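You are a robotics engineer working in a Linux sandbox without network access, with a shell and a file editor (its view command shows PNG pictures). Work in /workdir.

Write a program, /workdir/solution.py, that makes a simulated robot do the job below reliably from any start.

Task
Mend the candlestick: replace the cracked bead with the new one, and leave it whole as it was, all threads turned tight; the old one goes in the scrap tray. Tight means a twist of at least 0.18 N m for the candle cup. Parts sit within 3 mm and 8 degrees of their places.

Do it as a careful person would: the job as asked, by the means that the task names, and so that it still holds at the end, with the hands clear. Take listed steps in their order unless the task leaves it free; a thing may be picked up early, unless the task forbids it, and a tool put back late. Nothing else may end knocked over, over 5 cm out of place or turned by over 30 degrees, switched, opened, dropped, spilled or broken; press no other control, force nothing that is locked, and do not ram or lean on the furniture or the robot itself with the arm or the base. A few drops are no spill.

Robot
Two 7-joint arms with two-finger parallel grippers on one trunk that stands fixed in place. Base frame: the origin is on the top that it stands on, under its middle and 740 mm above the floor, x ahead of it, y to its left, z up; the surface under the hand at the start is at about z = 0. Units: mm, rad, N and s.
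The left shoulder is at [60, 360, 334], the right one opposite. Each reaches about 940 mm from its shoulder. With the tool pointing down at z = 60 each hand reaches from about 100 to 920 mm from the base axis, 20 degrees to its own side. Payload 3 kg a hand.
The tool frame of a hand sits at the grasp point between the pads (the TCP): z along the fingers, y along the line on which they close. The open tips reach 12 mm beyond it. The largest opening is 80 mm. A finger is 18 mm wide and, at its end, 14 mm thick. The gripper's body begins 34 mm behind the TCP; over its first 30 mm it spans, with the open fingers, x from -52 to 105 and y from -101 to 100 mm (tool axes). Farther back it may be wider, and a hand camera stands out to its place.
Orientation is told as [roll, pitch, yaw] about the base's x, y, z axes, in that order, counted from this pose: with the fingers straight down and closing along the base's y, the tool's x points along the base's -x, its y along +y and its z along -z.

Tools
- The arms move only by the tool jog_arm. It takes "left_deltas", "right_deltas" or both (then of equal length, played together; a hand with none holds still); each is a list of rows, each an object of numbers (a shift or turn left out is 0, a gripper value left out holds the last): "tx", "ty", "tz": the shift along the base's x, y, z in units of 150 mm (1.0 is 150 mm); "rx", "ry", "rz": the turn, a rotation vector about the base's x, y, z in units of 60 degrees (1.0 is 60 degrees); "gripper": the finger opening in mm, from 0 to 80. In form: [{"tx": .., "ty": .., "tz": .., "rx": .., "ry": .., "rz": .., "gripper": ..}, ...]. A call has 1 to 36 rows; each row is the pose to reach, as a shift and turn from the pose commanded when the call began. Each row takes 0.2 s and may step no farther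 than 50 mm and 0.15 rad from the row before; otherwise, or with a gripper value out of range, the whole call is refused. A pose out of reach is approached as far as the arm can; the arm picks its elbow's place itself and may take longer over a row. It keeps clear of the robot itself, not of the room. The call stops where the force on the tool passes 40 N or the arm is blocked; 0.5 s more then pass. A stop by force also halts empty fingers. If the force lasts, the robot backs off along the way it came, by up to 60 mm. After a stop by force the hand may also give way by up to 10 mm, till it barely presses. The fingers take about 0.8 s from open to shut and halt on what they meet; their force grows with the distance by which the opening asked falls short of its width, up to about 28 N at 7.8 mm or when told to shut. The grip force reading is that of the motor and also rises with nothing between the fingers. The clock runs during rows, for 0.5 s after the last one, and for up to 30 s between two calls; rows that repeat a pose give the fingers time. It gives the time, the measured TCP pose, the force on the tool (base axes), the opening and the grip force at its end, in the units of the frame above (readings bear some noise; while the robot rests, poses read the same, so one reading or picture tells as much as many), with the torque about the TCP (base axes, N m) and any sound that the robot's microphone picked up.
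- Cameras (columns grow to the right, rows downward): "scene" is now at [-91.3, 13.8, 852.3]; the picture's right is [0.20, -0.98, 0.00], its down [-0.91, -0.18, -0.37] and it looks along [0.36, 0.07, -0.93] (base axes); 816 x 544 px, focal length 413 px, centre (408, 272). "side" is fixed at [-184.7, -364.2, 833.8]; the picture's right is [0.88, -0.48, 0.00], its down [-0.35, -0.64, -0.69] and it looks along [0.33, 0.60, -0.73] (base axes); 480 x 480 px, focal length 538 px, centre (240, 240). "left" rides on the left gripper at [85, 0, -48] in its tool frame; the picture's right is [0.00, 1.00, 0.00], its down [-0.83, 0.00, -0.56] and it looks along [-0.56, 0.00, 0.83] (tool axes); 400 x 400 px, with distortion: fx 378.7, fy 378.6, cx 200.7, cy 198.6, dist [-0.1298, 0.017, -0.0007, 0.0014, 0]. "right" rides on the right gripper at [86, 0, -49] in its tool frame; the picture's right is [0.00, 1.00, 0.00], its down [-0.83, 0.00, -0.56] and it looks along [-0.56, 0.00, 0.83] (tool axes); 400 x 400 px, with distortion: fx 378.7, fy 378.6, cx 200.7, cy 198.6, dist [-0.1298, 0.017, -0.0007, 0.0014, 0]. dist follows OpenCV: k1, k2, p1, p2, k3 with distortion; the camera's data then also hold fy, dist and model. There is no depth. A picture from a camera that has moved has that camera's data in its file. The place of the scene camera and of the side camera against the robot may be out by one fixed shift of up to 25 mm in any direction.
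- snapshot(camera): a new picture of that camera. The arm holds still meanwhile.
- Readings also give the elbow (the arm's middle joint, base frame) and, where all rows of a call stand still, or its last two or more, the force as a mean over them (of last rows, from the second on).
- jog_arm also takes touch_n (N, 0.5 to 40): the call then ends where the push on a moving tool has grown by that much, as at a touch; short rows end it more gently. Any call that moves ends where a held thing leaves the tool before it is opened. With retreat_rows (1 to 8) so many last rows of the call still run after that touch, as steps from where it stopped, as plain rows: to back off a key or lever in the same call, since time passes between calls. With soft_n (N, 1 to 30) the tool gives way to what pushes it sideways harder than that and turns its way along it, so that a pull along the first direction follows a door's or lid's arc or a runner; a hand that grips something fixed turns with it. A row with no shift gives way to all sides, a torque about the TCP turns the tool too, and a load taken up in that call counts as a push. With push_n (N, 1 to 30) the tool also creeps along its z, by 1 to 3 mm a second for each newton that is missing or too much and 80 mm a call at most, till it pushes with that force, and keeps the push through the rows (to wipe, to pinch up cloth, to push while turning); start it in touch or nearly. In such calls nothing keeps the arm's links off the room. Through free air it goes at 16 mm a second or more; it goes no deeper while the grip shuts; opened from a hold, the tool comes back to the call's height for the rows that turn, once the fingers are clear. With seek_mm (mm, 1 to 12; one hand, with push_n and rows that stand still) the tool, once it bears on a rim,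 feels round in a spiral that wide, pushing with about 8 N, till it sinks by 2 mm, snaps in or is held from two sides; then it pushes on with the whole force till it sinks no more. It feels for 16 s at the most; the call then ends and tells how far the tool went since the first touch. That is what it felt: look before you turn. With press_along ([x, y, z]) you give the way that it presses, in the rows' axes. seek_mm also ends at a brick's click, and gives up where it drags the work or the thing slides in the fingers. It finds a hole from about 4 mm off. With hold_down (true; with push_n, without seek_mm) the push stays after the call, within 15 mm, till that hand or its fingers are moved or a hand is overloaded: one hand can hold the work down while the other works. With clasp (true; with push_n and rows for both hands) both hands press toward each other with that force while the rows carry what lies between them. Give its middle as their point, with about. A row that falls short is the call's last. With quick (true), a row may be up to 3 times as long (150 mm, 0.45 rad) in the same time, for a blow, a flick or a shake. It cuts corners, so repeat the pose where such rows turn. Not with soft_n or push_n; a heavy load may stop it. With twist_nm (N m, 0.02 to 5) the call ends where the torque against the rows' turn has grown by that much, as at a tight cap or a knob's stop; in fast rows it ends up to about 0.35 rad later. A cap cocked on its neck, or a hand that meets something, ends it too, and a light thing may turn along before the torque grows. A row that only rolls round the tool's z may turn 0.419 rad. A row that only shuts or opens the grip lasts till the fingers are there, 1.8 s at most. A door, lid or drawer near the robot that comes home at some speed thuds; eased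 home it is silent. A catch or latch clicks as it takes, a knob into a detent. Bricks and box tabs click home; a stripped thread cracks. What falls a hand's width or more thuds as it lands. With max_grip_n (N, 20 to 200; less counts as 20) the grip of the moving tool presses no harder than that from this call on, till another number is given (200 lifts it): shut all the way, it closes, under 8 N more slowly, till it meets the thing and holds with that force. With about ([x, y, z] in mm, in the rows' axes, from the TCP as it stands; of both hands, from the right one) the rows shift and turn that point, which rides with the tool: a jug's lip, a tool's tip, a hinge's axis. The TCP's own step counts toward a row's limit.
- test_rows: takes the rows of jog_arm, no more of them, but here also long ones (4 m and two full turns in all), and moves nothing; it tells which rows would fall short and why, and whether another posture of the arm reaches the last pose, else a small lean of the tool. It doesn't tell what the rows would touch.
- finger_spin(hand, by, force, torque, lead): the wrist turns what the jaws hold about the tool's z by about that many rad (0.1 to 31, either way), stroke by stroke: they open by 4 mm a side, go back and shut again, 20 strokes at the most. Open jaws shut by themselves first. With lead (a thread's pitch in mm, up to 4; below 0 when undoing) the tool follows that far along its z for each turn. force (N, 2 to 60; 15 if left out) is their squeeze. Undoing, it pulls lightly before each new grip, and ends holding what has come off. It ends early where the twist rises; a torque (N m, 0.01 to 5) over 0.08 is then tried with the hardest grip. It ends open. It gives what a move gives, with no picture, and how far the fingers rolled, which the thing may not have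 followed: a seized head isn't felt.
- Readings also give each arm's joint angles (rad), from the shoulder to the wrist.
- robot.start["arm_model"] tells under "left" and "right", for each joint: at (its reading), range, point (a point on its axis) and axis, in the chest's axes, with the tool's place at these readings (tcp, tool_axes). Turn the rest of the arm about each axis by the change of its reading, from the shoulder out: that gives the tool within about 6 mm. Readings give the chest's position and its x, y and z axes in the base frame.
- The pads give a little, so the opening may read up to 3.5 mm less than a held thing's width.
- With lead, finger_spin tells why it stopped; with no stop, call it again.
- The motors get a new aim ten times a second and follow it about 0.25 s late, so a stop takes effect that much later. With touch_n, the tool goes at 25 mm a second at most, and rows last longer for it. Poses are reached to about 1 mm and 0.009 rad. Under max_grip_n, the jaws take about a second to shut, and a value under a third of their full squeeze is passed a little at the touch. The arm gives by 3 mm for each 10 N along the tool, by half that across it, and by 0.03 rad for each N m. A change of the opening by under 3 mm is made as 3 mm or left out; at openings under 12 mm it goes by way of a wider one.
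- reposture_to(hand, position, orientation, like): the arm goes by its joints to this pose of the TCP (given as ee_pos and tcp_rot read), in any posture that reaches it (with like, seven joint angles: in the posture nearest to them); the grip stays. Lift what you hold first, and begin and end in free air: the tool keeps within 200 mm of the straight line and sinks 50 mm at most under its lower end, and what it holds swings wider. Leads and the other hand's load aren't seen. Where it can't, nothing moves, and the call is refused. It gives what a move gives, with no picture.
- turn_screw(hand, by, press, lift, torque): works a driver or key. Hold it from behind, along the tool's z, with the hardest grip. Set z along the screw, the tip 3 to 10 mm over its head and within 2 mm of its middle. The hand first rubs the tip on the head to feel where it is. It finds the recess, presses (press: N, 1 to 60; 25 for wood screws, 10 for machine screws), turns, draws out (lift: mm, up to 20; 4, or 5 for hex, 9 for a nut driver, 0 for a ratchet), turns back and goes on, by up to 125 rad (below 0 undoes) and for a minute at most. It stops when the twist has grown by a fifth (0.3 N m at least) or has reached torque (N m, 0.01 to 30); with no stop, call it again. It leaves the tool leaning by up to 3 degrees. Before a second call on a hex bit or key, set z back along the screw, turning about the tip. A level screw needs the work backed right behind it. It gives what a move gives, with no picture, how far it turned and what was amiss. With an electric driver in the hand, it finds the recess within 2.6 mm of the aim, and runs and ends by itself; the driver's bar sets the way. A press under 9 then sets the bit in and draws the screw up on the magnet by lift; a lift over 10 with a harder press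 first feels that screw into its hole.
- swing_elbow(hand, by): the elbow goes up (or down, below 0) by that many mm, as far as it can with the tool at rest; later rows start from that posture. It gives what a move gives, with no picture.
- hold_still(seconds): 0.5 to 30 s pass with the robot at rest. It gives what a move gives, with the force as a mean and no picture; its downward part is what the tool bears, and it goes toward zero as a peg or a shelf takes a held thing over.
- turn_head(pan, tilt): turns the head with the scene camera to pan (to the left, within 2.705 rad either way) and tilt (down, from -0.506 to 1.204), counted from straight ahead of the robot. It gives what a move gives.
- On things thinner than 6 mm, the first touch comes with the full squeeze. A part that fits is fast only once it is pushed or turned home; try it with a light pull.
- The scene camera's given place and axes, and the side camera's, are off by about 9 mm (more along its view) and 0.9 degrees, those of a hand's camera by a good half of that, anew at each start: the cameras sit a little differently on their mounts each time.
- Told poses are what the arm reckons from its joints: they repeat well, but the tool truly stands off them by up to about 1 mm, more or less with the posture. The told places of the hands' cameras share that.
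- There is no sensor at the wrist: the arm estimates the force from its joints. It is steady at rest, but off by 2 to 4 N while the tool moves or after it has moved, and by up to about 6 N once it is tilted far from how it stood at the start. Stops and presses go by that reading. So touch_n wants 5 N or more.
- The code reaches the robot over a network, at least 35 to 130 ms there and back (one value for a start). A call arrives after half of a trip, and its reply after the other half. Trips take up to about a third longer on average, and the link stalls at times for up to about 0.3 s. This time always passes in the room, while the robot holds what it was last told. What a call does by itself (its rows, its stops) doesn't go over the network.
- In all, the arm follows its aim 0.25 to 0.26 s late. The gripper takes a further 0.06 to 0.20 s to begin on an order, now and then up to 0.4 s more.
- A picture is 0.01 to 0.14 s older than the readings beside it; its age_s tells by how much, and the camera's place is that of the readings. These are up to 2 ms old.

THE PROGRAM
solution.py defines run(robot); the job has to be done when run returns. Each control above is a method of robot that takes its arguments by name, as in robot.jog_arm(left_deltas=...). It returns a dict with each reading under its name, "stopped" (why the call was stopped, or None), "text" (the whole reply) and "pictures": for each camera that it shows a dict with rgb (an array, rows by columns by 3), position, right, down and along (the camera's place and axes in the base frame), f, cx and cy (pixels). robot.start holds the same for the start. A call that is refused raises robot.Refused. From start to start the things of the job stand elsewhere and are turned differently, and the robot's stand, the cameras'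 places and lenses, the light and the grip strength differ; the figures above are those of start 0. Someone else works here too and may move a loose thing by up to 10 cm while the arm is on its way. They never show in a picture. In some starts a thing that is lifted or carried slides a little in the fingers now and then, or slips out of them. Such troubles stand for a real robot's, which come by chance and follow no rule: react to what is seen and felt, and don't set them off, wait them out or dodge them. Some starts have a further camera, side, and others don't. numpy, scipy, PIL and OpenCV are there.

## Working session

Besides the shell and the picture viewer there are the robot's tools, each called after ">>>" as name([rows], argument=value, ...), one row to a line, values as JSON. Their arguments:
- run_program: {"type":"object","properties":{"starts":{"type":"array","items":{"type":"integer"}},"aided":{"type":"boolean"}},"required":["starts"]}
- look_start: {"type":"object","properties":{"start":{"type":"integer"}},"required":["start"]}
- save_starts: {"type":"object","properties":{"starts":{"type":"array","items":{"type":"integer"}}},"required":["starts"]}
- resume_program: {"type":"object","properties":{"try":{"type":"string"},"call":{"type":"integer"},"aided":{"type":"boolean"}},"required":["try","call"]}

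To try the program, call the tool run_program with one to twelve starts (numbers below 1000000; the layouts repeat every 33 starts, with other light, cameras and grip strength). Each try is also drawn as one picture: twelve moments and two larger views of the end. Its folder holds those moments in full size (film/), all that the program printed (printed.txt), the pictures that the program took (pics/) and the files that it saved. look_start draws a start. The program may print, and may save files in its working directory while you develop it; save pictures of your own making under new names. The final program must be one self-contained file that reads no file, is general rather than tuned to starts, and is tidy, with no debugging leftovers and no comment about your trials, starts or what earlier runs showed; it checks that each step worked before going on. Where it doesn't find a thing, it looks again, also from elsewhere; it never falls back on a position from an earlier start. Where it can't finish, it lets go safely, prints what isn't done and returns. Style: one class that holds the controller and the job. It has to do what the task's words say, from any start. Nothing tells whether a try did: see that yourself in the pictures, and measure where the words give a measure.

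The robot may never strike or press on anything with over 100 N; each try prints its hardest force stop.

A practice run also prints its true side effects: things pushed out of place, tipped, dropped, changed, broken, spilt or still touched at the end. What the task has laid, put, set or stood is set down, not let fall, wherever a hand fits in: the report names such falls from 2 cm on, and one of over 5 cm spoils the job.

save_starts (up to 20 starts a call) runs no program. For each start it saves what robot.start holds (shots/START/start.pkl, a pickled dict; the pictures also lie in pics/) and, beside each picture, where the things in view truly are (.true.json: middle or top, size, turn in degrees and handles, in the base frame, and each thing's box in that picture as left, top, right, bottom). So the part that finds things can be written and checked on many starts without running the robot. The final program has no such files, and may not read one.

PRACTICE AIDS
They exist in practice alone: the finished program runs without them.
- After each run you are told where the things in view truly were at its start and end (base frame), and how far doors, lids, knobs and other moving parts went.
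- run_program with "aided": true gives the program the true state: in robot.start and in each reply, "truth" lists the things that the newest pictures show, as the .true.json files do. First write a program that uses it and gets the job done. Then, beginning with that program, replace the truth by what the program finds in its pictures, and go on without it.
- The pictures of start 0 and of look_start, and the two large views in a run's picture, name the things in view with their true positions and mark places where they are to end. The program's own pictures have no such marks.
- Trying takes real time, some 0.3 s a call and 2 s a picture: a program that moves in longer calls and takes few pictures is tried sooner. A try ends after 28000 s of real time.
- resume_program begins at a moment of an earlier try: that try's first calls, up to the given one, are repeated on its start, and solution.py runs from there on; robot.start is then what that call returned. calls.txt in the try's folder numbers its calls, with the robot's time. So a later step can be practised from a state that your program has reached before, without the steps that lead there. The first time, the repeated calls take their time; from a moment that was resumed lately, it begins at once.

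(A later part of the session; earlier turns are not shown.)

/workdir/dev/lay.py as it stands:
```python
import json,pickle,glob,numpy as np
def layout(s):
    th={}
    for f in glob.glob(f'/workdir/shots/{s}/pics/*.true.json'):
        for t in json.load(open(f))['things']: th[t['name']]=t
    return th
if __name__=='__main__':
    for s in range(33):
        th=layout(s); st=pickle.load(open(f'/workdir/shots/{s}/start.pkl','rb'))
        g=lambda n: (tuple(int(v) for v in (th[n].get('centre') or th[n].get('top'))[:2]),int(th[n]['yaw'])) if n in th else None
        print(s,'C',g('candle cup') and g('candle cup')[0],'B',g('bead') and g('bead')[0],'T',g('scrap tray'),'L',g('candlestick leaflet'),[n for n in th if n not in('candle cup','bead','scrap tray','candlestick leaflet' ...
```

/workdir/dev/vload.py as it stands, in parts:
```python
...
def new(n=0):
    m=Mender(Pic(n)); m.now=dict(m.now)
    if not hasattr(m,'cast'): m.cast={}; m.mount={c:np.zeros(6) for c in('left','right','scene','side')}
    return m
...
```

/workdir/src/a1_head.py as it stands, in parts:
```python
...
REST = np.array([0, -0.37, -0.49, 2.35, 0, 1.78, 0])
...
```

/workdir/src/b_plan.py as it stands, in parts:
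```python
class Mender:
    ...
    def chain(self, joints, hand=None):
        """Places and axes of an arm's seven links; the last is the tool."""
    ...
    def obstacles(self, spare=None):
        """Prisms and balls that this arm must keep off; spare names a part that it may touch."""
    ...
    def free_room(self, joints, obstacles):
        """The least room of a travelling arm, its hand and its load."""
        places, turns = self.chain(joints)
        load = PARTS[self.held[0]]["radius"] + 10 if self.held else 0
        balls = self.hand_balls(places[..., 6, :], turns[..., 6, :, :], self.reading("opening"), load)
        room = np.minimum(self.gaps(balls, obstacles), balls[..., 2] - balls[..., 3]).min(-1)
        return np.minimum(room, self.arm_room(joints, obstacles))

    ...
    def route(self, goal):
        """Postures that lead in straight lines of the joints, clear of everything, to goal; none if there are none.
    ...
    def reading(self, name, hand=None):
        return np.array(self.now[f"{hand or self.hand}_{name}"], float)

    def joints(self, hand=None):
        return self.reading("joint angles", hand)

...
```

```bash
cd /workdir && cat src/e_job.py
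```

```text
    # ------------------------------------------------------------------ handling the parts

    @staticmethod
    def paths(places, turns, rise=0):
        """For each pose, the tool's path in along its own axis and then straight up by rise."""
        back = turns[:, :, 2] * BACK_OFF
        ups = [places + height * UP for height in np.linspace(0, rise, 4)[1:] if rise]
        return np.stack([places - back, places - back / 2, places, *ups], 1)

    @staticmethod
    def finger_drop(name, turns):
        """How far the lowest corner of the fingers lies under the TCP when they stand around a part."""
        return 9 * abs(turns[..., 2, 0]) + (PARTS[name]["width"] / 2 + 22) * abs(turns[..., 2, 1]) - 12 * turns[..., 2, 2]

    def grasp(self, name, centre, turns):
        """Where the TCP goes to take a part, high enough for the fingers to clear the table."""
        places = centre - turns @ PARTS[name]["hold"]
        places[..., 2] = np.maximum(places[..., 2], TRAY[3] * self.in_tray(centre) + self.finger_drop(name, turns) + 2.5)
        return places

    def holding(self):
        return -5 < self.reading("opening") - PARTS[self.held[0]]["width"] < 1.5

    def seize(self, name, centre, axis, turn):
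        """Go in from the look-out pose and shut the fingers on a part."""
        place = self.grasp(name, centre, turn)
        self.grip(PARTS[name]["width"] + 16)
        self.settle(place - BACK_OFF * turn[:, 2], turn, 2)
        if not self.slide(place, turn, 6, touch_n=10) and self.settle(place, turn):
            self.grip(0)
            here, axes = self.pose()
            self.held = name, (centre - here) @ axes * [1, 0, 1], axis @ axes
            if self.holding():
                return
        self.let_go(name)
        raise RuntimeError(f"the fingers missed {NAMES[name]}")

    def let_go(self, name):
        """Open the fingers and draw them back along their own line."""
        self.grip(PARTS[name]["width"] + 14)
        self.held = None
        place, turn = self.pose()
        self.slide(place - BACK_OFF * turn[:, 2], step=15)

    def take_bead(self, name):
        """Lift the top bead off the rod."""
        part = PARTS[name]
        planned, turns = self.stick + part["seat"] * UP, self.aim(YAWS, part["lean"])
        rise = ROD_TOP + 12 + part["height"] / 2 - part["seat"]
        paths = self.paths(self.grasp(name, planned, turns), turns, rise)
        turn = turns[self.enter(self.ways(paths, turns[:, None], name, part["width"] + 16))]
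        centre = self.sight_stick(self.view())
        if np.linalg.norm(centre - planned) > 6:
            return
        self.seize(name, centre, UP, turn)
        self.stack.pop()
        self.check(not self.slide(self.pose()[0] + rise * UP, turn, 7), f"{NAMES[name]} didn't come off cleanly")

    def grasps(self, name, yaws, tips):
        """Tool axes, tipped sideways by tips, with which to take a loose part, and the ways to them."""
        part, (centre, axis) = PARTS[name], self.loose[name]
        leant = self.spin(0, np.array(tips)[:, None]) @ self.aim(0, LEANS)
        turns = (self.spin(2, yaws + math.atan2(axis[1], axis[0]))[:, None, None] @ leant).reshape(-1, 3, 3)
        places, along = self.grasp(name, centre, turns), axis @ turns
        agreement = along @ (UP @ self.aim(0, part["lean"]))
        askew = np.arccos((agreement if name == "cup" else abs(agreement)).clip(-1, 1))
        askew += (askew > part["askew"] - 0.03) * 0.8
        on_pads = (abs(np.einsum("ni,nij->nj", centre - places, turns)) < PADS).all(1)
        keep = on_pads & (abs(along[:, 1]) < 0.15 + max(tips))
        turns, paths = turns[keep], self.paths(places[keep], turns[keep])
        return turns, self.ways(paths, turns[:, None], name, part["width"] + 16, 12 * askew[keep])

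    def pick(self, name):
        """Take up a loose part, as nearly as can be in the way that the rod needs."""
        part, (planned, axis) = PARTS[name], self.loose[name]
        turns, ways = self.grasps(name, YAWS, [0.0])
        if not ways:
            turns, ways = self.grasps(name, np.r_[YAWS, YAWS + YAWS[1] / 2], [-0.22, -0.11, 0.0, 0.11, 0.22])
        if not ways and np.linalg.norm(self.sight_loose(self.watch(planned, 220, 0.7)[0], name)[0] - planned) > 2:
            return
        turn = turns[self.enter(ways)]
        centre, seen = self.sight_loose(self.view(), name)
        if np.linalg.norm(centre - planned) > 6 or abs(seen @ axis) < 0.97:
            return
        if name != "cup" and seen @ turn @ (UP @ self.aim(0, part["lean"])) < 0:
            seen = -seen
        self.seize(name, centre, seen, turn)
        del self.loose[name]
        if not self.fit_for_rod():
            self.shunned.append(centre * [1, 1, 0])
        self.check(not self.slide(self.pose()[0] - BACK_OFF * turn[:, 2], step=12), f"{NAMES[name]} didn't come up cleanly")

    def uprights(self, yaws, tilts=(0.0,)):
        """Tool axes that hold the part upright or tilted so, and the tilt of each."""
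        axis = self.held[2]
        level = self.aim(0, math.atan2(axis[0], -axis[2]))
        level = self.frame(level @ axis).T @ level
        turns = self.spin(2, np.asarray(yaws)[:, None]) @ self.spin(1, np.array(tilts)) @ level
        return turns.reshape(-1, 3, 3), np.tile(tilts, len(yaws))

    def landing(self, spot, turn):
        """Where the TCP stands when the held part rests at spot."""
        name, centre, axis = self.held
        place = self.resting(name, spot, turn @ axis) - turn @ centre
        place[2] = max(place[2], TRAY[3] * self.in_tray(spot) + self.finger_drop(name, turn) + 0.5)
        return place

    def carry(self, spots, costs):
        """Bring the held part over the best of some spots; gives that spot and the tool's axes."""
        for tilts in ((0.0,), (-0.25, 0.25, -0.5, 0.5), (-0.75, 0.75, -1.0, 1.0, -1.4, 1.4)):
            turns, tilts = self.uprights(YAWS[::2] if len(spots) > 3 else YAWS, tilts)
            places = np.array([self.landing(spot, turn) for spot in spots for turn in turns])
            extra, turns = np.add.outer(costs, 8 * abs(tilts)).ravel(), np.tile(turns, (len(spots), 1, 1))
            ways = self.ways(self.paths(places, turns), turns[:, None], None, PARTS[self.held[0]]["width"] + 14, extra)
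            if ways:
                break
        row = self.enter(ways)
        return spots[row * len(spots) // len(turns)], turns[row]

    def set_down(self, spot, turn):
        """Lower the held part till it rests at spot, let go of it and see how it lies."""
        name = self.held[0]
        place = self.landing(spot, turn)
        if not self.slide(place - 9 * turn[:, 2] + 2 * UP, turn, 12, touch_n=14):
            self.slide(np.array([*place[:2], place[2] + 3]), turn, 5, touch_n=10)
            self.slide(place - 0.7 * UP, turn, 1.5, touch_n=6)
        self.check(self.holding(), f"{NAMES[name]} has left the fingers")
        if self.pose()[0][2] > place[2] + 12:
            self.slide(place - BACK_OFF * turn[:, 2], turn)
            raise RuntimeError(f"something is in the way of {NAMES[name]}")
        self.let_go(name)
        self.loose[name] = self.resting(name, spot, UP), UP
        self.sight_loose(self.view(), name)

    def bare(self, view, spots, radius):
        """Whether a picture shows nothing but the table's top around each spot."""
        patch = np.concatenate([self.ring(radius * share, 0) for share in (0.3, 0.65, 1)])
        return (self.sample(self.likeness(view, "table"), self.project(view, spots[:, None] + patch)) > 0.15).mean(1) > 0.93

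    def on_table(self, spots):
        """Whether spots lie amid the things that stand on the table, and so can't be beyond its edge."""
        feet = [np.array([(x, y, 0) for x in (0, 130) for y in (-360, 360)]), self.stick + self.ring(60, 0)]
        if self.tray is not None:
            feet.append([*self.tray[:2], 0] + self.ring(TRAY[1], 0))
        if self.leaflet is not None:
            feet.append([*self.leaflet[:2], 0] + np.outer((-1, 1), self.spin(2, self.leaflet[2])[:, 0] * LEAFLET[0]))
        hull = cv2.convexHull(np.concatenate(feet)[:, :2].astype(np.float32))
        return np.array([cv2.pointPolygonTest(hull, (float(x), float(y)), False) >= 0 for x, y, _ in spots])

    def park(self):
        """Stand the held part on a free spot of the table."""
        spots = self.grid(MIDDLE + [40, 0, 0], 330, 30)[:, 0]
        spots = spots[self.on_table(spots) & self.bare(self.overview, spots, 50)]
        room = self.gaps(np.c_[spots + 20 * UP, np.zeros(len(spots))], self.obstacles())
        for centre in self.shunned:
            room = np.minimum(room, np.linalg.norm(spots - centre, axis=1))
        if "new" in self.loose:
            room = np.minimum(room, np.linalg.norm(spots - self.loose["new"][0], axis=1) - 50)
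        free = (room > 45) & np.array([not self.in_tray(spot) for spot in spots])
        costs = np.linalg.norm(spots - self.stick, axis=1) / 70 + 150 / room.clip(1, 90)
        best = []
        for i in np.argsort(costs):
            if free[i] and len(best) < 16 and (np.linalg.norm(spots[best] - spots[i], axis=1) > 40).all():
                best.append(i)
        self.check(best, "no spot of the table is free")
        spot, turn = self.carry(spots[best], costs[best])
        view = self.view()
        self.shunned.append(spot)
        if self.bare(view, spot[None], 26)[0]:
            self.sight_held(view)
            self.set_down(spot, turn)
            self.shunned.pop()
        else:
            for name in ["tray", *self.loose]:
                self.notice(view, name, spot, 100)

    def scrap(self):
        """Lay the cracked bead in the tray."""
        planned = np.array([*self.tray[:2], 0])
        shifts = np.array([[0.0, 0, 0], [22, 0, 0], [-22, 0, 0]]) @ self.spin(2, self.tray[2]).T
        spot, turn = self.carry(planned + shifts, np.array([0, 1.5, 1.5]))
        view = self.view()
        if not self.notice(view, "tray", planned, 130):
            self.miss("tray", planned)
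        if np.linalg.norm(self.tray[:2] - planned[:2]) > 5:
            return
        self.sight_held(view)
        self.set_down(spot + [*self.tray[:2], 0] - planned, turn)

    def fit_for_rod(self):
        """Whether the held part sits so between the fingers that it can go on the rod."""
        name, _, axis = self.held
        return axis @ (UP @ self.aim(0, PARTS[name]["lean"])) > math.cos(PARTS[name]["askew"])

    def over_rod(self, turn, gap):
        """Where the TCP stands when the held part's lower opening is gap over the rod's tip."""
        name, centre, axis = self.held
        return self.stick + (ROD_TOP + gap) * UP - turn @ (centre - axis * PARTS[name]["height"] / 2)

    def thread(self):
        """Bring the held part over the rod and lower it to its seat."""
        name, part, planned = self.held[0], PARTS[self.held[0]], self.stick
        depth = ROD_TOP + part["height"] / 2 - part["seat"] - THREAD * (name == "cup")
        turns = self.uprights(YAWS)[0]
        hover = self.over_rod(turns, 10)
        aside = hover - 32 * turns[:, :, 0] * [1, 1, 0] / np.linalg.norm(turns[:, :2, 0], axis=1)[:, None]
        paths = np.concatenate([aside[:, None], self.paths(self.over_rod(turns, -depth), turns, depth + 10)[:, ::-1]], 1)
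        self.enter(self.ways(paths, turns[:, None], self.stack[-1], part["width"] + 14))
        view = self.view()
        made_out = self.sight_held(view)
        self.sight_stick(view)
        if not (made_out and self.fit_for_rod()) or self.misses % 4 == 3:
            self.misses += 1
            return self.park()
        if np.linalg.norm(self.stick - planned) > 6:
            return None
        turn = self.pose()[1]
        turn = self.frame(turn @ self.held[2]).T @ turn
        across = turn[:, 1] if self.misses % 8 > 3 else np.cross(turn[:, 1], UP)
        tip = self.over_rod(turn, 0) + (0, 1.2, -1.2)[self.misses % 4] * across
        self.check(not self.slide(tip + 10 * UP, turn) and self.settle(tip + 3 * UP, turn, 0.25), "can't get over the rod")
        self.slide(tip - min(depth + 1.5, 9) * UP, turn, 1.5, touch_n=6)
        if tip[2] - self.pose()[0][2] < 3:
            self.misses += 1
            self.slide(tip + 10 * UP, turn, 6)
            raise RuntimeError(f"{NAMES[name]} didn't find the rod")
        for _ in range(3):
            if self.pose()[0][2] > tip[2] - depth + 1.5:
                self.slide(tip - depth * UP, turn, 5, touch_n=10)
        self.check(self.holding(), f"{NAMES[name]} has left the fingers")
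        self.misses = 0
        self.stack.append(name)
        self.let_go(name)
        self.sight_stick(self.view())
        return None

    # ------------------------------------------------------------------ the cup's thread

    def strokes(self, angle):
        """The ways to turn the cup by angle, or by as much of it as the arm can, and that much."""
        place = self.stick + (PARTS["cup"]["seat"] + PARTS["cup"]["hold"][2]) * UP
        for span in angle * np.array([1, 2 / 3, 1 / 3]):
            angles = np.r_[0, 0, np.linspace(0, span, math.ceil(abs(span) / 0.4) + 1)]
            heights = np.r_[BACK_OFF, BACK_OFF / 2, angles[2:] * 0]
            paths = np.tile(place + heights[:, None] * UP, (len(YAWS), 1, 1))
            ways = self.ways(paths, self.aim(YAWS[:, None] + angles, 0.0), "cup", 50, 3 * abs(angle - span))
            if ways:
                break
        return ways, span

    def stroke(self, angle, step):
        """Take the cup and turn it by angle, or as far as the arm can, pressing the foot to the table.

        Gives the cup's height before the stroke, or None where the candlestick had been moved.
        """
        planned, (ways, span) = self.stick, self.strokes(angle)
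        turn = self.aim(YAWS[self.enter(ways)], 0.0)
        centre = self.sight_stick(self.view())
        if np.linalg.norm(self.stick - planned) > 6:
            return None
        self.seize("cup", centre, UP, turn)
        self.held = None
        if self.roll(span, step, 4, push_n=float(np.clip(0.42 * self.reading("grip_force"), 10, 14))):
            self.let_go("cup")
            raise RuntimeError("the stroke on the cup was stopped")
        self.wound -= span
        return centre[2]

    def unscrew(self):
        """Turn the cup back by a stroke, and lift it off once its thread should have run out."""
        height = self.stroke(np.pi, 0.3) if self.seat else self.stroke(0.9, 0.08)
        if height is None:
            return
        self.seat = self.seat or height
        if self.wound > -1:
            self.let_go("cup")
        elif not self.comes_off():
            self.let_go("cup")
            self.wound = np.pi
            raise RuntimeError("the cup is still on its thread")

    def comes_off(self):
        """Lift the cup a little and see whether the candlestick stays behind; if so, lift it clear."""
        start, turn = self.pose()
        for _ in range(2):
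            self.slide(start + 12 * UP, turn, 3)
        self.held = "cup", np.array(PARTS["cup"]["hold"], float), UP @ turn
        view, standing = self.view(), self.stick
        merits = []
        for self.stick in (standing + 10 * UP, standing):
            merits.append(self.fit_stick([view], self.stack[:-1], (7, 4, 2.5))[1][:-1].sum())
        if merits[0] > merits[1]:
            self.slide(start, turn, 2, touch_n=10)
            return False
        self.stack.pop()
        self.wound = 0.0
        self.slide(start + 30 * UP, turn, 8)
        return True

    def tighten(self):
        """Screw the cup on by a stroke, short and slow near its seat, and measure the twist."""
        left = THREAD * 2 * np.pi - self.wound
        height = self.stroke(-min(left, np.pi), 0.3) if left > 0.5 else self.stroke(-0.45, 0.06)
        if height is None:
            return
        loaded = self.reading("moment")[2]
        self.grip(PARTS["cup"]["width"] + 14)
        twist = loaded - self.reading("moment")[2]
        self.let_go("cup")
        if left <= 0.5 and height > self.seat + 1.5 and twist < TIGHT:
            self.wound -= np.pi
        elif left <= 0.5 and twist > TIGHT:
            self.twists.append(twist)
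        if len(self.twists) >= 3:
            self.twists.pop(0)
            self.check(self.sight_stick(self.view())[2] < self.seat + 1.5, "the cup isn't down on its seat")
            self.tight = True

    # ------------------------------------------------------------------ the job

    def next_step(self):
        """Do what the state of the work calls for."""
        if self.held and not self.holding():
            self.lost.insert(0, self.held[0])
            self.held = None
        if "cracked" in self.loose:
            self.scrapped = self.in_tray(self.loose["cracked"][0], 15)
        due = MENDED[len(self.stack)] if self.scrapped and len(self.stack) < len(MENDED) else None
        if self.overview is None:
            self.survey()
        elif self.swap and self.held:
            self.park()
        elif self.swap:
            self.swap = False
            self.take_over(HANDS[1 - HANDS.index(self.hand)])
        elif "stick" in self.lost:
            self.search("stick")
        elif self.hand not in self.calibrated:
            self.calibrate()
        elif self.lost:
            self.search(self.lost[0])
        elif self.held and self.held[0] == "cracked":
            self.scrap()
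        elif self.held and self.held[0] == due and self.fit_for_rod():
            self.thread()
        elif self.held:
            self.park()
        elif "cracked" in self.stack and self.stack[-1] == "cup":
            self.unscrew()
        elif "cracked" in self.stack:
            self.take_bead(self.stack[-1])
        elif not self.scrapped:
            self.pick("cracked")
        elif due:
            self.pick(due)
        else:
            self.tighten()

    def attempt(self, step):
        """Run a step; tells whether it went without trouble."""
        self.entered = []
        try:
            step()
        except (RuntimeError, LookupError, self.robot.Refused) as trouble:
            print(f"Trouble: {trouble}.")
            for joints in self.entered:
                self.shun(joints)
            self.swap = self.swap or isinstance(trouble, LookupError)
            return False
        return True

    def lay_aside(self):
        """Lower the held part straight down till it touches something, and let go of it."""
        place, turn = self.pose()
        self.slide(self.landing(place * [1, 1, 0], turn) * UP + place * [1, 1, 0], turn, touch_n=8)
        self.let_go(self.held[0])

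    def run(self):
        troubles = 0
        for _ in range(MOST_STEPS):
            if self.tight or troubles >= MOST_TROUBLES:
                break
            troubles += not self.attempt(self.next_step)
        for step in (self.park, self.park, self.lay_aside):
            if self.held and self.holding():
                self.attempt(step)
        self.held = None
        self.attempt(self.stand_by)
        undone = [f"{NAMES[name]} isn't on the rod" for name in MENDED if name not in self.stack]
        undone += ["the cracked bead isn't in the tray"] * (not self.scrapped) + ["the cup isn't tight"] * (not self.tight)
        print(f"Not done: {'; '.join(undone)}." if undone else "The candlestick is mended.")


def run(robot):
    Mender(robot).run()
```

```bash
cd /workdir && cp -r src src_ctx6 && cat dev/log.py dev/ed.py dev/rec.py dev/sh.sh && ls runs | tail -30 && ls runs/026_start7 && ls dev exp
```

```text
import pickle, time, traceback
VERBOSE = False
TRUE = {"new": "bead", "cracked": "cracked bead", "flat": "flat bead", "small": "small bead", "cup": "candle cup", "large": "large bead", "stick": "candlestick foot", "tray": "scrap tray"}
class Spy:
    def __init__(s, robot):
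        s.r = robot; s.start = robot.start; s.Refused = robot.Refused; s.truth = {}; s.n = 0; s.pics = 0; s.recs = []; s.ms = []; s.m = None; s.clock = 0; s.note(robot.start)
    def note(s, rep):
        s.clock = rep.get("clock", s.clock)
        for t in rep.get("truth", ()): s.truth[t["name"]] = t
        s.fresh = {t["name"] for t in rep.get("truth", ())}
    def __getattr__(s, name):
        def call(**k):
            s.n += 1
            try: rep = getattr(s.r, name)(**k)
            except s.Refused as e:
                print(f"      [{s.n}] {name} REFUSED {e}"); raise
            s.note(rep); h = s.m.hand; s.ms.append(rep.get(h + '_moment', [0, 0, 0])[2])
            if name == "snapshot":
                s.pics += 1; m = s.m
                p = dict(rep["pictures"][k["camera"]])
                s.recs.append(dict(n=s.n, cam=k["camera"], pic=p, now={a: b for a, b in m.now.items() if a not in ("pictures", "arm_model")}, truth=dict(s.truth), hand=h, held=m.held, stack=list(m.stack), stick=m.stick, loose=dict(m.loose), tray=m.tray, mount={a: b.copy() for a, b in m.mount.items()}, cast=dict(m.cast)))
                print(f"      [{s.n}] picture {s.pics} {k['camera']}")
            elif VERBOSE or rep.get("stopped") or "sound" in rep.get("text", "") or "push_n" in k or "touch_n" in k or name == "hold_still":
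                extra = {a: b for a, b in k.items() if not a.endswith("deltas") and a not in ("like", "position", "orientation")}
                snd = [l for l in rep.get("text", "").split("\n") if "sound" in l]
                print(f"      [{s.n}] {name} {extra} p{rep[h + '_ee_pos']} yaw {rep[h + '_tcp_rot'][2]:.2f} F{rep[h + '_contact_force']} M{rep[h + '_moment']} op {rep[h + '_opening']} {rep[h + '_joint angles'] if VERBOSE or 'push_n' in k or rep.get('stopped') else ''} {str(rep.get('stopped'))[:110]} {snd or ''}" + (" foot " + s.show("stick") + " cup " + s.show("cup") if "push_n" in k else ""))
            return rep
        return call
    def show(s, name):
        t = s.truth.get(TRUE[name])
        return "?" if not t else f"{[int(v) for v in t.get('centre') or t.get('top')]} y{t['yaw']:.0f} t{t.get('tilt')}" + ("" if TRUE[name] in s.fresh else " (old)")
def brief(v):
    if isinstance(v, (tuple, list)): return "(" + ", ".join(brief(x) for x in v) + ")"
    if isinstance(v, np.ndarray): return str(np.round(v, 2).tolist()) if v.size < 12 else "array"
    if isinstance(v, dict): return "view"
    return f"{v:.2f}" if isinstance(v, float) else str(v)
def wrap(name, top):
    f = getattr(Mender, name)
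    def g(m, *a, **k):
        s = m.robot
        if top: print(f"[{s.n}] t={s.clock:.0f} cpu={time.process_time():.0f} {name} {brief(a)} {m.hand}")
        if name == "settle": m.trail = []
        r = f(m, *a, **k)
        if name == "slide" and hasattr(m, "trail"): m.trail.append(np.r_[m.pose()[0] - a[0], 60 * Rotation.from_matrix(m.pose()[1] @ a[1].T).magnitude() if len(a) > 1 else 0])
        if name == "fit": print(f"      fit {np.round(r[0], 2).tolist()} support {np.round(r[1], 2).tolist()}") if len(r[0]) > 5 else None
        elif name == "locate": print(f"      locate {a[1]} {brief(r)} true {s.show(a[1]) if a[1] in TRUE else ''}")
        elif name == "sight_stick": print(f"   stick {brief(m.stick)} top {brief(r)} true {s.show('stick')} {s.show(m.stack[-1])}")
        elif name == "sight_loose": print(f"   loose {a[1]} {brief(r)} true {s.show(a[1])}")
        elif name == "sight_held":
            p, R = m.pose(); print(f"   held {r} {brief(m.held)} world {brief(p + R @ m.held[1])} tilt {math.degrees(math.acos(min(1, (R @ m.held[2])[2]))):.1f} true {s.show(m.held[0])}")
        elif name == "seize": print(f"   seized {brief(m.held)} op {m.reading('opening')} grip {m.reading('grip_force')} true {s.show(a[0])} foot {s.show('stick')}")
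        elif name == "enter": print(f"   entered row {r} q {brief(m.joints())} p {brief(m.pose()[0])} t={s.clock:.0f}")
        elif name == "calibrate": print("   mount", np.round(m.mount[m.hand], 4).tolist(), "stick", brief(m.stick), "true", s.show("stick"), "tray", brief(m.tray), s.show("tray"), "new", brief(m.loose.get("new")), s.show("new"))
        elif name == "settle": print(f"   settle {r} {[np.round(x, 2).tolist() for x in m.trail]}") if len(m.trail) > 2 or not r else None
        elif name == "tighten": print(f"   wound {m.wound:.2f} twists {brief(m.twists)} M {s.ms[-3:]} rel {(s.truth['candle cup']['yaw'] - s.truth['candlestick foot']['yaw']) % 360 if s.truth else ''}")
        elif name == "handicap": print("   handicap", a[0], brief(r))
        elif name == "route" and len(r) != 1: print("      route", len(r))
        return r
    setattr(Mender, name, g)
for _n in ("survey", "search", "calibrate", "scrap", "thread", "park", "unscrew", "take_bead", "pick", "tighten", "comes_off", "stand_by"): wrap(_n, True)
for _n in ("fit", "locate", "sight_stick", "sight_loose", "sight_held", "seize", "enter", "handicap", "route", "settle", "slide"): wrap(_n, False)
def run(robot):
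    import contextlib, collections
    with open("log.txt", "w") as f, contextlib.redirect_stdout(f): run_logged(robot)
    lines = open("log.txt").read().split("\n")
    for k, n in collections.Counter(l for l in lines if l.startswith(("Trouble", "Not done", "The candle", "Traceback"))).items(): print(n, k[:90])
def run_logged(robot):
    spy = Spy(robot); m = spy.m = Mender(spy)
    try:
        if "prepare" in globals(): prepare(m)
        m.run()
    except Exception: traceback.print_exc(file=__import__("sys").stdout)
    finally:
        print("END t", spy.clock, "calls", spy.n, "pics", spy.pics, {k: spy.show(k) for k in TRUE}); pickle.dump(spy.recs, open("data.pkl", "wb"))
def sub(path, old, new):
    path={'A':'a1_head','S':'a2_shapes','B':'b_plan','C':'c_see','D':'d_look','E':'e_job'}[path]
    path=f'/workdir/src/{path}.py'
    s=open(path).read()
    assert s.count(old)==1, (path, s.count(old), old)
    open(path,'w').write(s.replace(old,new))
def between(path, a, b, new):
    path={'A':'a1_head','S':'a2_shapes','B':'b_plan','C':'c_see','D':'d_look','E':'e_job'}[path]
    path=f'/workdir/src/{path}.py'
    s=open(path).read(); i=s.index(a); j=s.index(b,i) if b else len(s)
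    open(path,'w').write(s[:i]+new+s[j:])
from vload import *
def restore(run,k):
    recs=pickle.load(open(f'/workdir/runs/{run}/data.pkl','rb')) if isinstance(run,str) else run
    r=recs[k-1]; m=new(0); m.now=r['now']; m.hand=r['hand']; m.held=r['held']; m.stack=list(r['stack']); m.stick=r['stick']; m.loose=dict(r['loose']); m.tray=r['tray']; m.mount={a:b.copy() for a,b in r['mount'].items()}; m.cast=dict(r['cast'])
    m.robot.pic=r['pic']; m.truth=r['truth']; return m,m.view(r['cam'])
if __name__=='__main__':
    recs=pickle.load(open(f'/workdir/runs/{sys.argv[1]}/data.pkl','rb')); ims=[]
    for k in sys.argv[2:]:
        m,v=restore(recs,int(k))
        if m.held: print(k,m.sight_held(v),m.held)
        try: m.sight_stick(v) if np.linalg.norm(m.pose()[0][:2]-m.stick[:2])<60 else None
        except RuntimeError as e: print(e)
        im=draw(m,v,m.bodies(),k=1.6); cv2.putText(im,k,(5,20),0,.7,(0,255,255),2); ims.append(cv2.resize(im,(640,640)))
    sheet(ims,3)
#!/bin/bash
sed 's/stopped in row \([0-9]*\) ([a-z]* hand): the torque grew by the amount asked; the commanded pose is now the measured one/TW\1/; s/stopped in row \([0-9]*\) ([a-z]* hand): the force on the tool changed by as much as was asked[^[]*/TOUCH\1/; s/jog_arm //; s/^ *//; s/, /,/g' runs/$1/log.txt | grep -v "^route 2" | cut -c1-${2:-220}
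024_start0
024_start1
024_start3
024_start4
024_start5
024_start6
025_start0
025_start1
025_start11
025_start14
025_start26
025_start28
025_start3
025_start5
026_start14
026_start15
026_start16
026_start18
026_start19
026_start2
026_start22
026_start25
026_start27
026_start7
026_start8
026_start9
027_start14
027_start19
027_start2
027_start22
calls.txt
data.pkl
film
film.png
log.txt
pics
printed.txt
solution.py
dev:
base.py
bench.py
caps.pkl
cem.py
col.py
col2.py
e1.py
e10.py
e11.py
e2.py
e3.py
e4.py
e5.py
e6.py
e7.py
e8.py
e9.py
ed.py
geo.py
kin.py
kin2.py
lay.py
log.py
mock.py
mont.py
probs.pkl
rec.py
sh.sh
sph.py
study.py
t1.py
t10.py
t11.py
t12.py
t13.py
t14.py
t15.py
t16.py
t17.py
t18.py
t2.py
t20.py
t21.py
t22.py
t23.py
t24.py
t25.py
t26.py
t27.py
t28.py
t29.py
t3.py
t30.py
t4.py
t5.py
t6.py
t7.py
t8.py
t9.py
vload.py

exp:
e1.py
e2.py
p5.py
p6.py
p7.py
p8.py
```

```bash
cd /workdir && cat dev/mock.py && for r in runs/026_start*; do echo "== $r"; grep -c . $r/calls.txt; grep -i "trouble" $r/printed.txt | sort | uniq -c; done
```

```text
from vload import *
from lay import layout
import io,contextlib
class Bot:
    class Refused(Exception): pass
    def __init__(s,n):
        s.start=pickle.load(open(f'/workdir/shots/{n}/start.pkl','rb')); s.st={k:v for k,v in s.start.items() if k not in('pictures','truth')}; s.calls=0; s.worst=(99,''); s.path=0
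    def setq(s,h,q):
        m=s.m; pl,tu=m.chain(q,h); s.st=dict(s.st); s.st[h+'_joint angles']=list(q); s.st[h+'_ee_pos']=list(pl[6]); s.st[h+'_tcp_rot']=list(Rotation.from_matrix(tu[6]@DOWN).as_euler('xyz'))
    def reposture_to(s,hand,position,like,orientation):
        s.calls+=1; s.path+=np.linalg.norm((np.array(like)-s.st[hand+'_joint angles'])*EFFORT); s.setq(hand,np.array(like)); s.m.flip+=abs(like[4])>1.9; return s.st
    def turn_head(s,**k): return s.st
    def jog_arm(s,**k):
        s.calls+=1; m=s.m; h=m.hand; p,R=m.pose(); q=m.joints(); s.st=dict(s.st,stopped=None)
        for r in k[h+'_deltas']:
            if 'gripper' in r:
                s.st[h+'_opening']=r['gripper'] if r['gripper'] else PARTS[m.gripping]['width']-1.; s.st[h+'_grip_force']=30
                s.st[h+'_moment']=[0,0,0 if r['gripper'] else .3]; continue
            P=p+150*np.array([r['tx'],r['ty'],r['tz']]); T=Rotation.from_rotvec(np.array([r['rx'],r['ry'],r['rz']])*np.pi/3).as_matrix()@R
            q2=m.follow(m.follow(q,P,T),P,T)
            if m.slack(q2)<-0.005: print('   LIMIT',q2.round(2)); break
            q=q2; s.setq(h,q)
        return s.st
class M(Mender):
    flip=0
    def truth(m,t):
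        tr=t['scrap tray']; m.T=dict(stick=np.array([*t['candle cup']['centre'][:2],0.]),tray=(*(tr.get('top') or tr['centre'])[:2],math.radians(tr['yaw'])),new=np.array(t['bead']['centre']))
        l=t.get('candlestick leaflet'); m.T['leaflet']=l and (*l['centre'][:2],math.radians(l['yaw']))
    def view(m,camera=None): return dict(axes=np.eye(3))
    def notice(m,view,name,centre=0,radius=0):
        if name=='new': m.loose[name]=m.T[name],UP
        elif name in m.T: setattr(m,name,m.T[name])
        return True
    def seize(m,name,*a): m.gripping=name; return super().seize(name,*a)
    def fit_stick(m,views,stack,*a,**k): return m.stack_bodies(m.T['stick'],stack), np.ones(7)*(m.stick[2]<5)
    def sight_loose(m,view,name): return m.loose[name]
    def sight_held(m,view): return True
    def bare(m,view,spots,radius): return np.ones(len(spots),bool)
def play(n,edit=None,quiet=True):
    b=Bot(n); m=b.m=M(b); m.truth(layout(n)); t0=time.time()
    for h in HANDS: b.setq(h,np.array(b.st[h+'_joint angles']))
    m.now=b.st
    if edit: edit(m)
    log=[]
    for name in ('calibrate','unscrew','take_bead','pick','park','scrap','thread','tighten','take_over'):
        def g(*a,f=getattr(m,name),name=name):
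            log.append(name[:4]+''.join('.'+x[:2] for x in a))
            try: return f(*a)
            except Exception as e: log[-1]+='!'+m.hand[0]+('' if isinstance(e,LookupError) else str(e)[-14:]); raise
        setattr(m,name,g)
    f=io.StringIO()
    with contextlib.redirect_stdout(f): m.run()
    out=f.getvalue(); L=[]
    for l in log:
        if L and L[-1][0]==l: L[-1][1]+=1
        else: L.append([l,1])
    s=' '.join(l+(f'*{c}' if c>1 else '') for l,c in L)
    print(n,'OK' if m.tight else 'FAIL',m.T['stick'][:2].round(),m.T['new'][:2].round(),m.hand[0],'calls',b.calls,f'path {b.path:.0f} flips {m.flip} limit {out.count("LIMIT")} tr {out.count("Trouble")} {time.time()-t0:.0f}s',s[:420] if out.count('Trouble') or not quiet else '',flush=True)
    return m
if __name__=='__main__':
    from multiprocessing import Pool
    def job(n): play(n)
    Pool(2).map(job,[int(a) for a in sys.argv[1:]] or range(33),1)
== runs/026_start14
403
      1 1 Trouble: the small bead didn't find the rod.
== runs/026_start15
409
      1 1 Trouble: can't get over the rod.
== runs/026_start16
575
      1 1 Trouble: the candle cup didn't find the rod.
      1 1 Trouble: the left arm has too few views of the candlestick.
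      1 1 Trouble: the right arm has no clear way there.
      1 3 Trouble: the new bead didn't find the rod.
== runs/026_start18
1250
      1 1 Trouble: the new bead didn't find the rod.
      1 1 Trouble: the right arm has no clear way there.
      1 6 Trouble: can't find the new bead.
      1 6 Trouble: the new bead isn't where it was.
== runs/026_start19
525
      1 2 Trouble: the candle cup didn't find the rod.
      1 5 Trouble: the flat bead didn't find the rod.
== runs/026_start2
561
      1 6 Trouble: the candle cup didn't find the rod.
== runs/026_start22
444
      1 2 Trouble: the small bead didn't find the rod.
== runs/026_start25
503
      1 1 Trouble: can't get over the rod.
      1 1 Trouble: the new bead didn't find the rod.
      1 1 Trouble: the right arm has no clear way there.
      1 1 Trouble: the small bead didn't come up cleanly.
      1 1 Trouble: the small bead didn't find the rod.
== runs/026_start27
471
      1 1 Trouble: the left arm has no clear way there.
      1 1 Trouble: the right arm has too few views of the candlestick.
== runs/026_start7
618
      1 1 Trouble: the arm was stopped on its way: stopped (right hand): the force on the tool passe
      1 1 Trouble: the flat bead didn't find the rod.
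      1 1 Trouble: the flat bead isn't where it was.
      1 1 Trouble: the left arm has no clear way there.
      1 1 Trouble: the right arm has no clear way there.
      1 3 Trouble: the candle cup didn't find the rod.
      1 3 Trouble: the fingers missed the new bead.
== runs/026_start8
720
      1 1 Trouble: the left arm has too few views of the candlestick.
      1 1 Trouble: the new bead didn't find the rod.
      1 1 Trouble: the right arm has no clear way there.
== runs/026_start9
470
      1 1 Trouble: the left arm has no clear way there.
      1 1 Trouble: the right arm has no clear way there.
      1 1 Trouble: the small bead didn't find the rod.
```

```bash
cd /workdir && grep -h -B2 -A1 "REFUSED" runs/026_start*/log.txt | cut -c1-260 | head -90
```

```text
[0] t=0 cpu=1 stand_by () right
      route 3
      [3] reposture_to REFUSED it found no way there; nothing moved
Trouble: the right arm has no clear way there.
--
[13] t=24 cpu=3 calibrate () left
      route 3
      [17] reposture_to REFUSED it found no way there; nothing moved
   entered row 5 q [2.43, -1.47, -0.86, 2.99, -0.85, 1.57, -2.66] p [60.0, 125.9, 265.6] t=38
--
[0] t=0 cpu=1 stand_by () right
      route 3
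      [3] reposture_to REFUSED it found no way there; nothing moved
Trouble: the right arm has no clear way there.
--
[682] t=1075 cpu=156 stand_by () right
      route 3
      [687] reposture_to REFUSED it found no way there; nothing moved
      route 2
--
[747] t=1177 cpu=167 pick (new) right
      route 4
      [750] reposture_to REFUSED it found no way there; nothing moved
      route 3
--
[824] t=1307 cpu=187 pick (new) right
      route 5
      [826] reposture_to REFUSED it found no way there; nothing moved
      route 4
--
[923] t=1445 cpu=198 thread () right
      route 2
      [925] reposture_to REFUSED it found no way there; nothing moved
      [927] reposture_to REFUSED it found no way there; nothing moved
   entered row 5 q [0.61, 0.51, 0.96, 2.0, -0.52, 0.9, 0.54] p [100.1, 234.3, 198.4] t=1451
--
[1156] t=1739 cpu=206 tighten () right
      route 2
      [1157] reposture_to REFUSED it found no way there; nothing moved
   entered row 9 q [0.28, 0.62, 1.36, 2.06, -0.71, 1.06, -0.36] p [91.4, 206.7, 238.4] t=1742
--
[10] t=18 cpu=4 calibrate () right
      route 2
      [11] reposture_to REFUSED it found no way there; nothing moved
      route 3
--
[549] t=845 cpu=53 stand_by () left
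      route 4
      [552] reposture_to REFUSED it found no way there; nothing moved
      route 3
--
[0] t=0 cpu=1 stand_by () right
      route 3
      [3] reposture_to REFUSED it found no way there; nothing moved
Trouble: the right arm has no clear way there.
--
[1] t=2 cpu=1 stand_by () left
      route 2
      [2] reposture_to REFUSED it found no way there; nothing moved
Trouble: the left arm has no clear way there.
--
[32] t=54 cpu=5 calibrate () left
      route 3
      [34] reposture_to REFUSED it found no way there; nothing moved
      route 3
--
[0] t=0 cpu=1 stand_by () right
      route 3
      [3] reposture_to REFUSED it found no way there; nothing moved
Trouble: the right arm has no clear way there.
--
   wound 16.76 twists () M [0.12, 0.12, -0.07] rel 187.0
[634] t=905 cpu=40 tighten () right
      [635] reposture_to REFUSED it found no way there; nothing moved
      [637] reposture_to REFUSED it found no way there; nothing moved
      [639] reposture_to REFUSED it found no way there; nothing moved
      route 2
      [642] reposture_to REFUSED it found no way there; nothing moved
      [644] reposture_to REFUSED it found no way there; nothing moved
      route 0
--
[716] t=1029 cpu=49 stand_by () right
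      route 3
      [720] reposture_to REFUSED it found no way there; nothing moved
      route 3
--
[0] t=0 cpu=1 stand_by () right
      route 3
      [3] reposture_to REFUSED it found no way there; nothing moved
Trouble: the right arm has no clear way there.
```

```bash
cd /workdir && head -12 runs/026_start27/calls.txt | cut -c1-400; cat dev/vload.py; cat dev/lay.py
```

```text
1 1.6 s reposture_to
2 3.1 s jog_arm
3 4.0 s reposture_to
4 5.5 s reposture_to
5 7.2 s reposture_to
6 9.6 s reposture_to
7 11.9 s reposture_to
8 13.1 s turn_head
9 13.2 s snapshot
10 17.4 s reposture_to
11 19.3 s reposture_to
12 21.1 s reposture_to
import sys,pickle,time,json,glob; sys.path.insert(0,'/workdir/dev')
import os
SRC=''.join(open(f).read() for f in sorted(glob.glob('/workdir/src/*.py')))
exec(SRC)
class Pic:
    class Refused(Exception): pass
    def __init__(s,n=0): s.start=pickle.load(open(f'/workdir/shots/{n}/start.pkl','rb'))
    def snapshot(s,camera): return {'pictures':{camera:s.pic}}
def new(n=0):
    m=Mender(Pic(n)); m.now=dict(m.now)
    if not hasattr(m,'cast'): m.cast={}; m.mount={c:np.zeros(6) for c in('left','right','scene','side')}
    return m
def load(m,png,opening=80,tool=None):
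    c=json.load(open(png[:-4]+'.json')); c['rgb']=cv2.imread(png)[:,:,::-1]; cam=png[:-4].split('_')[-1]; m.robot.pic=c
    if cam in HANDS:
        A=np.array([c['right'],c['down'],c['along']]).T; L=np.array([[0,1,0],[-.829,0,-.559],[-.559,0,.829]]).T
        R=A@L.T; p=np.array(c['position'])-R@[86,0,-49]
        m.now[cam+'_ee_pos']=p; m.now[cam+'_tcp_rot']=Rotation.from_matrix(R@DOWN).as_euler('xyz'); m.now[cam+'_opening']=opening
    return m.view(cam)
def draw(m,view,bodies,others=(),k=2,reach=3):
    im=cv2.resize(np.ascontiguousarray((255*(view['rgb'][:,:,::-1]/255)**.8).astype(np.uint8)),None,fx=k,fy=k,interpolation=cv2.INTER_CUBIC)
    for i,pts,n,col in m.outlines(view,bodies,others)[0]:
        uv=m.project(view,bodies[i][1]+pts@bodies[i][2].T); off,ok=m.edges(view,uv,n,col,reach)
        for p,nn,o,g in zip(uv,n,off,ok):
            q=((p+.5)*k-.5); e=((p+nn*o*5+.5)*k-.5)
            if g: cv2.line(im,tuple(np.round(q).astype(int)),tuple(np.round(e).astype(int)),(255,255,0),1)
            cv2.circle(im,tuple(np.round(q).astype(int)),1,(0,255,0) if g and abs(o)<1.2 else (0,0,255),-1)
    return im
def sheet(ims,cols,out='/workdir/view/m.png'):
    ims=list(ims)+[ims[0]*0]*(-len(ims)%cols); cv2.imwrite(out,np.vstack([np.hstack(ims[i:i+cols]) for i in range(0,len(ims),cols)]))
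import json,pickle,glob,numpy as np
def layout(s):
    th={}
    for f in glob.glob(f'/workdir/shots/{s}/pics/*.true.json'):
        for t in json.load(open(f))['things']: th[t['name']]=t
    return th
if __name__=='__main__':
    for s in range(33):
        th=layout(s); st=pickle.load(open(f'/workdir/shots/{s}/start.pkl','rb'))
        g=lambda n: (tuple(int(v) for v in (th[n].get('centre') or th[n].get('top'))[:2]),int(th[n]['yaw'])) if n in th else None
        print(s,'C',g('candle cup') and g('candle cup')[0],'B',g('bead') and g('bead')[0],'T',g('scrap tray'),'L',g('candlestick leaflet'),[n for n in th if n not in('candle cup','bead','scrap tray','candlestick leaflet','small bead','flat bead','large bead','cracked bead','candlestick foot')],'side' in st['pictures'],np.round(st['head pan, tilt'],2))
```

```bash
cd /workdir/dev && cat > t31.py <<'E'
from vload import *
np.set_printoptions(precision=2,suppress=True,linewidth=200)
for n in (27,9,16,18,25,7,8,14,2):
    m=new(n)
    print(n,'R',m.joints('right'),m.reading('ee_pos','right'),'L',m.joints('left'),m.reading('ee_pos','left'))
    m.hand='right'
    obs=m.obstacles()
    print('   rest room',m.free_room(REST,obs), 'start room',m.free_room(m.joints(),obs))
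    for via in m.route(REST):
        print('   via',via,m.chain(via)[0][6],m.free_room(via,obs))
E
python3 t31.py; for s in 27 9 16 18 25 7 8; do head -8 ../runs/026_start$s/log.txt | cut -c1-150; done
```

```text
27 R [-0.23 -0.67 -0.03  2.54 -0.02  1.27 -0.24] [ 396.  -450.1  390.5] L [ 0.62  0.48  0.07  1.47 -0.04  1.2   0.7 ] [599.7 -76.7 305.9]
   rest room 55.6021728515625 start room 88.3032540838523
   via [ 0.   -0.37 -0.49  2.35  0.    1.78  0.  ] [ 327.74 -496.11  349.36] 55.6021728515625
9 R [ 0.65  0.09  0.07  2.03 -0.01  1.02  0.73] [484.8  17.2 304.2] L [-0.33 -0.51 -0.07  2.38 -0.04  1.27 -0.39] [422.3 522.5 408.5]
   rest room 55.6021728515625 start room 8.763427734375
   via [ 0.69 -0.09  0.09  2.02  0.02  0.99  0.74] [464.17  47.31 415.27] 39.113037109375
   via [-0.03 -0.54  0.45  2.74 -1.08  3.06 -0.34] [ 155.44 -363.81  576.67] 27.730126080186366
   via [ 0.   -0.37 -0.49  2.35  0.    1.78  0.  ] [ 327.74 -496.11  349.36] 55.6021728515625
16 R [ 0.67  0.11  0.09  1.96 -0.01  1.07  0.76] [483.6  37.5 319.8] L [-0.44 -0.67 -0.04  2.49 -0.03  1.32 -0.46] [367.4 523.  411.3]
   rest room 55.6021728515625 start room 10.1492919921875
   via [ 0.71 -0.07  0.11  1.95  0.01  1.04  0.77] [457.55  65.34 432.37] 45.41748046875
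   via [-0.03 -0.54  0.45  2.74 -1.08  3.06 -0.34] [ 155.44 -363.81  576.67] 27.730126080186366
   via [ 0.   -0.37 -0.49  2.35  0.    1.78  0.  ] [ 327.74 -496.11  349.36] 55.6021728515625
18 R [ 0.76  0.17  0.07  1.7  -0.01  1.28  0.83] [475.5  92.1 390.7] L [-0.37 -0.55 -0.05  2.4  -0.03  1.29 -0.4 ] [410.7 520.1 411.3]
   rest room 55.6021728515625 start room 18.51513671875
   via [ 0.8  -0.02  0.1   1.7   0.01  1.24  0.85] [432.05 107.76 506.47] 69.712158203125
   via [-0.03 -0.54  0.45  2.74 -1.08  3.06 -0.34] [ 155.44 -363.81  576.67] 27.730126080186366
   via [ 0.   -0.37 -0.49  2.35  0.    1.78  0.  ] [ 327.74 -496.11  349.36] 55.6021728515625
25 R [ 0.58 -0.02  0.09  2.09  0.    1.07  0.67] [484.7 -23.1 333.9] L [ 0.03 -0.2  -0.02  2.2  -0.    1.14  0.01] [551.  355.5 366.5]
   rest room 55.6021728515625 start room 9.471435546875
   via [ 0.62 -0.19  0.1   2.07  0.02  1.04  0.68] [464.07   3.87 439.18] 39.956787109375
   via [-0.03 -0.54  0.45  2.74 -1.08  3.06 -0.34] [ 155.44 -363.81  576.67] 27.730126080186366
   via [ 0.   -0.37 -0.49  2.35  0.    1.78  0.  ] [ 327.74 -496.11  349.36] 55.6021728515625
7 R [ 0.64  0.07  0.08  2.04 -0.01  1.04  0.72] [484.9   9.7 313.5] L [-0.16 -0.67 -0.04  2.58 -0.02  1.23 -0.18] [397.8 429.4 374.8]
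   rest room 55.6021728515625 start room 8.096435546875
   via [ 0.67 -0.11  0.1   2.02  0.02  1.01  0.73] [464.53  38.24 422.53] 38.880615234375
   via [-0.03 -0.54  0.45  2.74 -1.08  3.06 -0.34] [ 155.44 -363.81  576.67] 27.730126080186366
   via [ 0.   -0.37 -0.49  2.35  0.    1.78  0.  ] [ 327.74 -496.11  349.36] 55.6021728515625
8 R [ 0.67  0.39  0.1   1.49 -0.04  1.27  0.78] [550.8 102.1 353.7] L [-0.12 -0.85 -0.32  2.81 -0.26  1.17 -0.24] [327.  493.5 317.3]
   rest room 55.6021728515625 start room -56.9376220703125
   via [-0.14 -0.62  0.67  2.82 -0.82  2.33  0.29] [ 202.89 -425.9   450.24] 47.84371510027404
   via [ 0.   -0.37 -0.49  2.35  0.    1.78  0.  ] [ 327.74 -496.11  349.36] 55.6021728515625
14 R [ 0.01 -0.19 -0.02  2.16 -0.    1.17 -0.  ] [ 554.5 -362.5  378.6] L [ 0.14 -0.01  0.08  2.02  0.    1.13  0.23] [595.2 237.3 356.5]
   rest room 55.6021728515625 start room -60.49749755859375
   via [ 0.   -0.37 -0.49  2.35  0.    1.78  0.  ] [ 327.74 -496.11  349.36] 55.6021728515625
2 R [-0.29 -0.48 -0.02  2.4  -0.01  1.22 -0.3 ] [ 446.3 -482.9  392.6] L [ 0.65  0.23  0.04  1.72 -0.01  1.19  0.69] [545.9 -37.6 348.5]
   rest room 55.6021728515625 start room 47.2174072265625
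   via [ 0.   -0.37 -0.49  2.35  0.    1.78  0.  ] [ 327.74 -496.11  349.36] 55.6021728515625
[0] t=0 cpu=1 survey () right
[0] t=0 cpu=1 stand_by () right
   entered row 0 q [-0.02, -0.37, -0.48, 2.35, 0.0, 1.78, -0.01] p [328.2, -496.2, 349.9] t=2
[1] t=2 cpu=1 stand_by () left
      route 2
      [2] reposture_to REFUSED it found no way there; nothing moved
Trouble: the left arm has no clear way there.
[3] t=3 cpu=1 survey () left
[0] t=0 cpu=1 survey () right
[0] t=0 cpu=1 stand_by () right
      route 3
      [3] reposture_to REFUSED it found no way there; nothing moved
Trouble: the right arm has no clear way there.
[4] t=5 cpu=1 survey () right
[4] t=5 cpu=1 stand_by () right
      route 2
[0] t=0 cpu=1 survey () right
[0] t=0 cpu=1 stand_by () right
      route 3
      [3] reposture_to REFUSED it found no way there; nothing moved
Trouble: the right arm has no clear way there.
[4] t=6 cpu=1 survey () right
[4] t=6 cpu=1 stand_by () right
      route 2
[0] t=0 cpu=1 survey () right
[0] t=0 cpu=1 stand_by () right
      route 3
      [3] reposture_to REFUSED it found no way there; nothing moved
Trouble: the right arm has no clear way there.
[4] t=5 cpu=1 survey () right
[4] t=5 cpu=1 stand_by () right
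      route 3
[0] t=0 cpu=1 survey () right
[0] t=0 cpu=1 stand_by () right
      route 3
      [3] reposture_to REFUSED it found no way there; nothing moved
Trouble: the right arm has no clear way there.
[4] t=5 cpu=1 survey () right
[4] t=5 cpu=1 stand_by () right
      route 2
[0] t=0 cpu=1 survey () right
[0] t=0 cpu=1 stand_by () right
      route 3
      [3] reposture_to REFUSED it found no way there; nothing moved
Trouble: the right arm has no clear way there.
[4] t=6 cpu=1 survey () right
[4] t=6 cpu=1 stand_by () right
      route 2
[0] t=0 cpu=1 survey () right
[0] t=0 cpu=1 stand_by () right
      route 2
   entered row 0 q [-0.02, -0.37, -0.48, 2.35, 0.0, 1.78, -0.0] p [327.4, -496.4, 349.3] t=9
[5] t=9 cpu=1 stand_by () left
   entered row 0 q [-0.02, -0.37, -0.47, 2.35, 0.0, 1.78, -0.0] p [327.3, 496.3, 348.8] t=10
      [8] picture 1 scene
      locate leaflet ([471.26, 61.91, 0.0], -1.34, 0.89) true 
```

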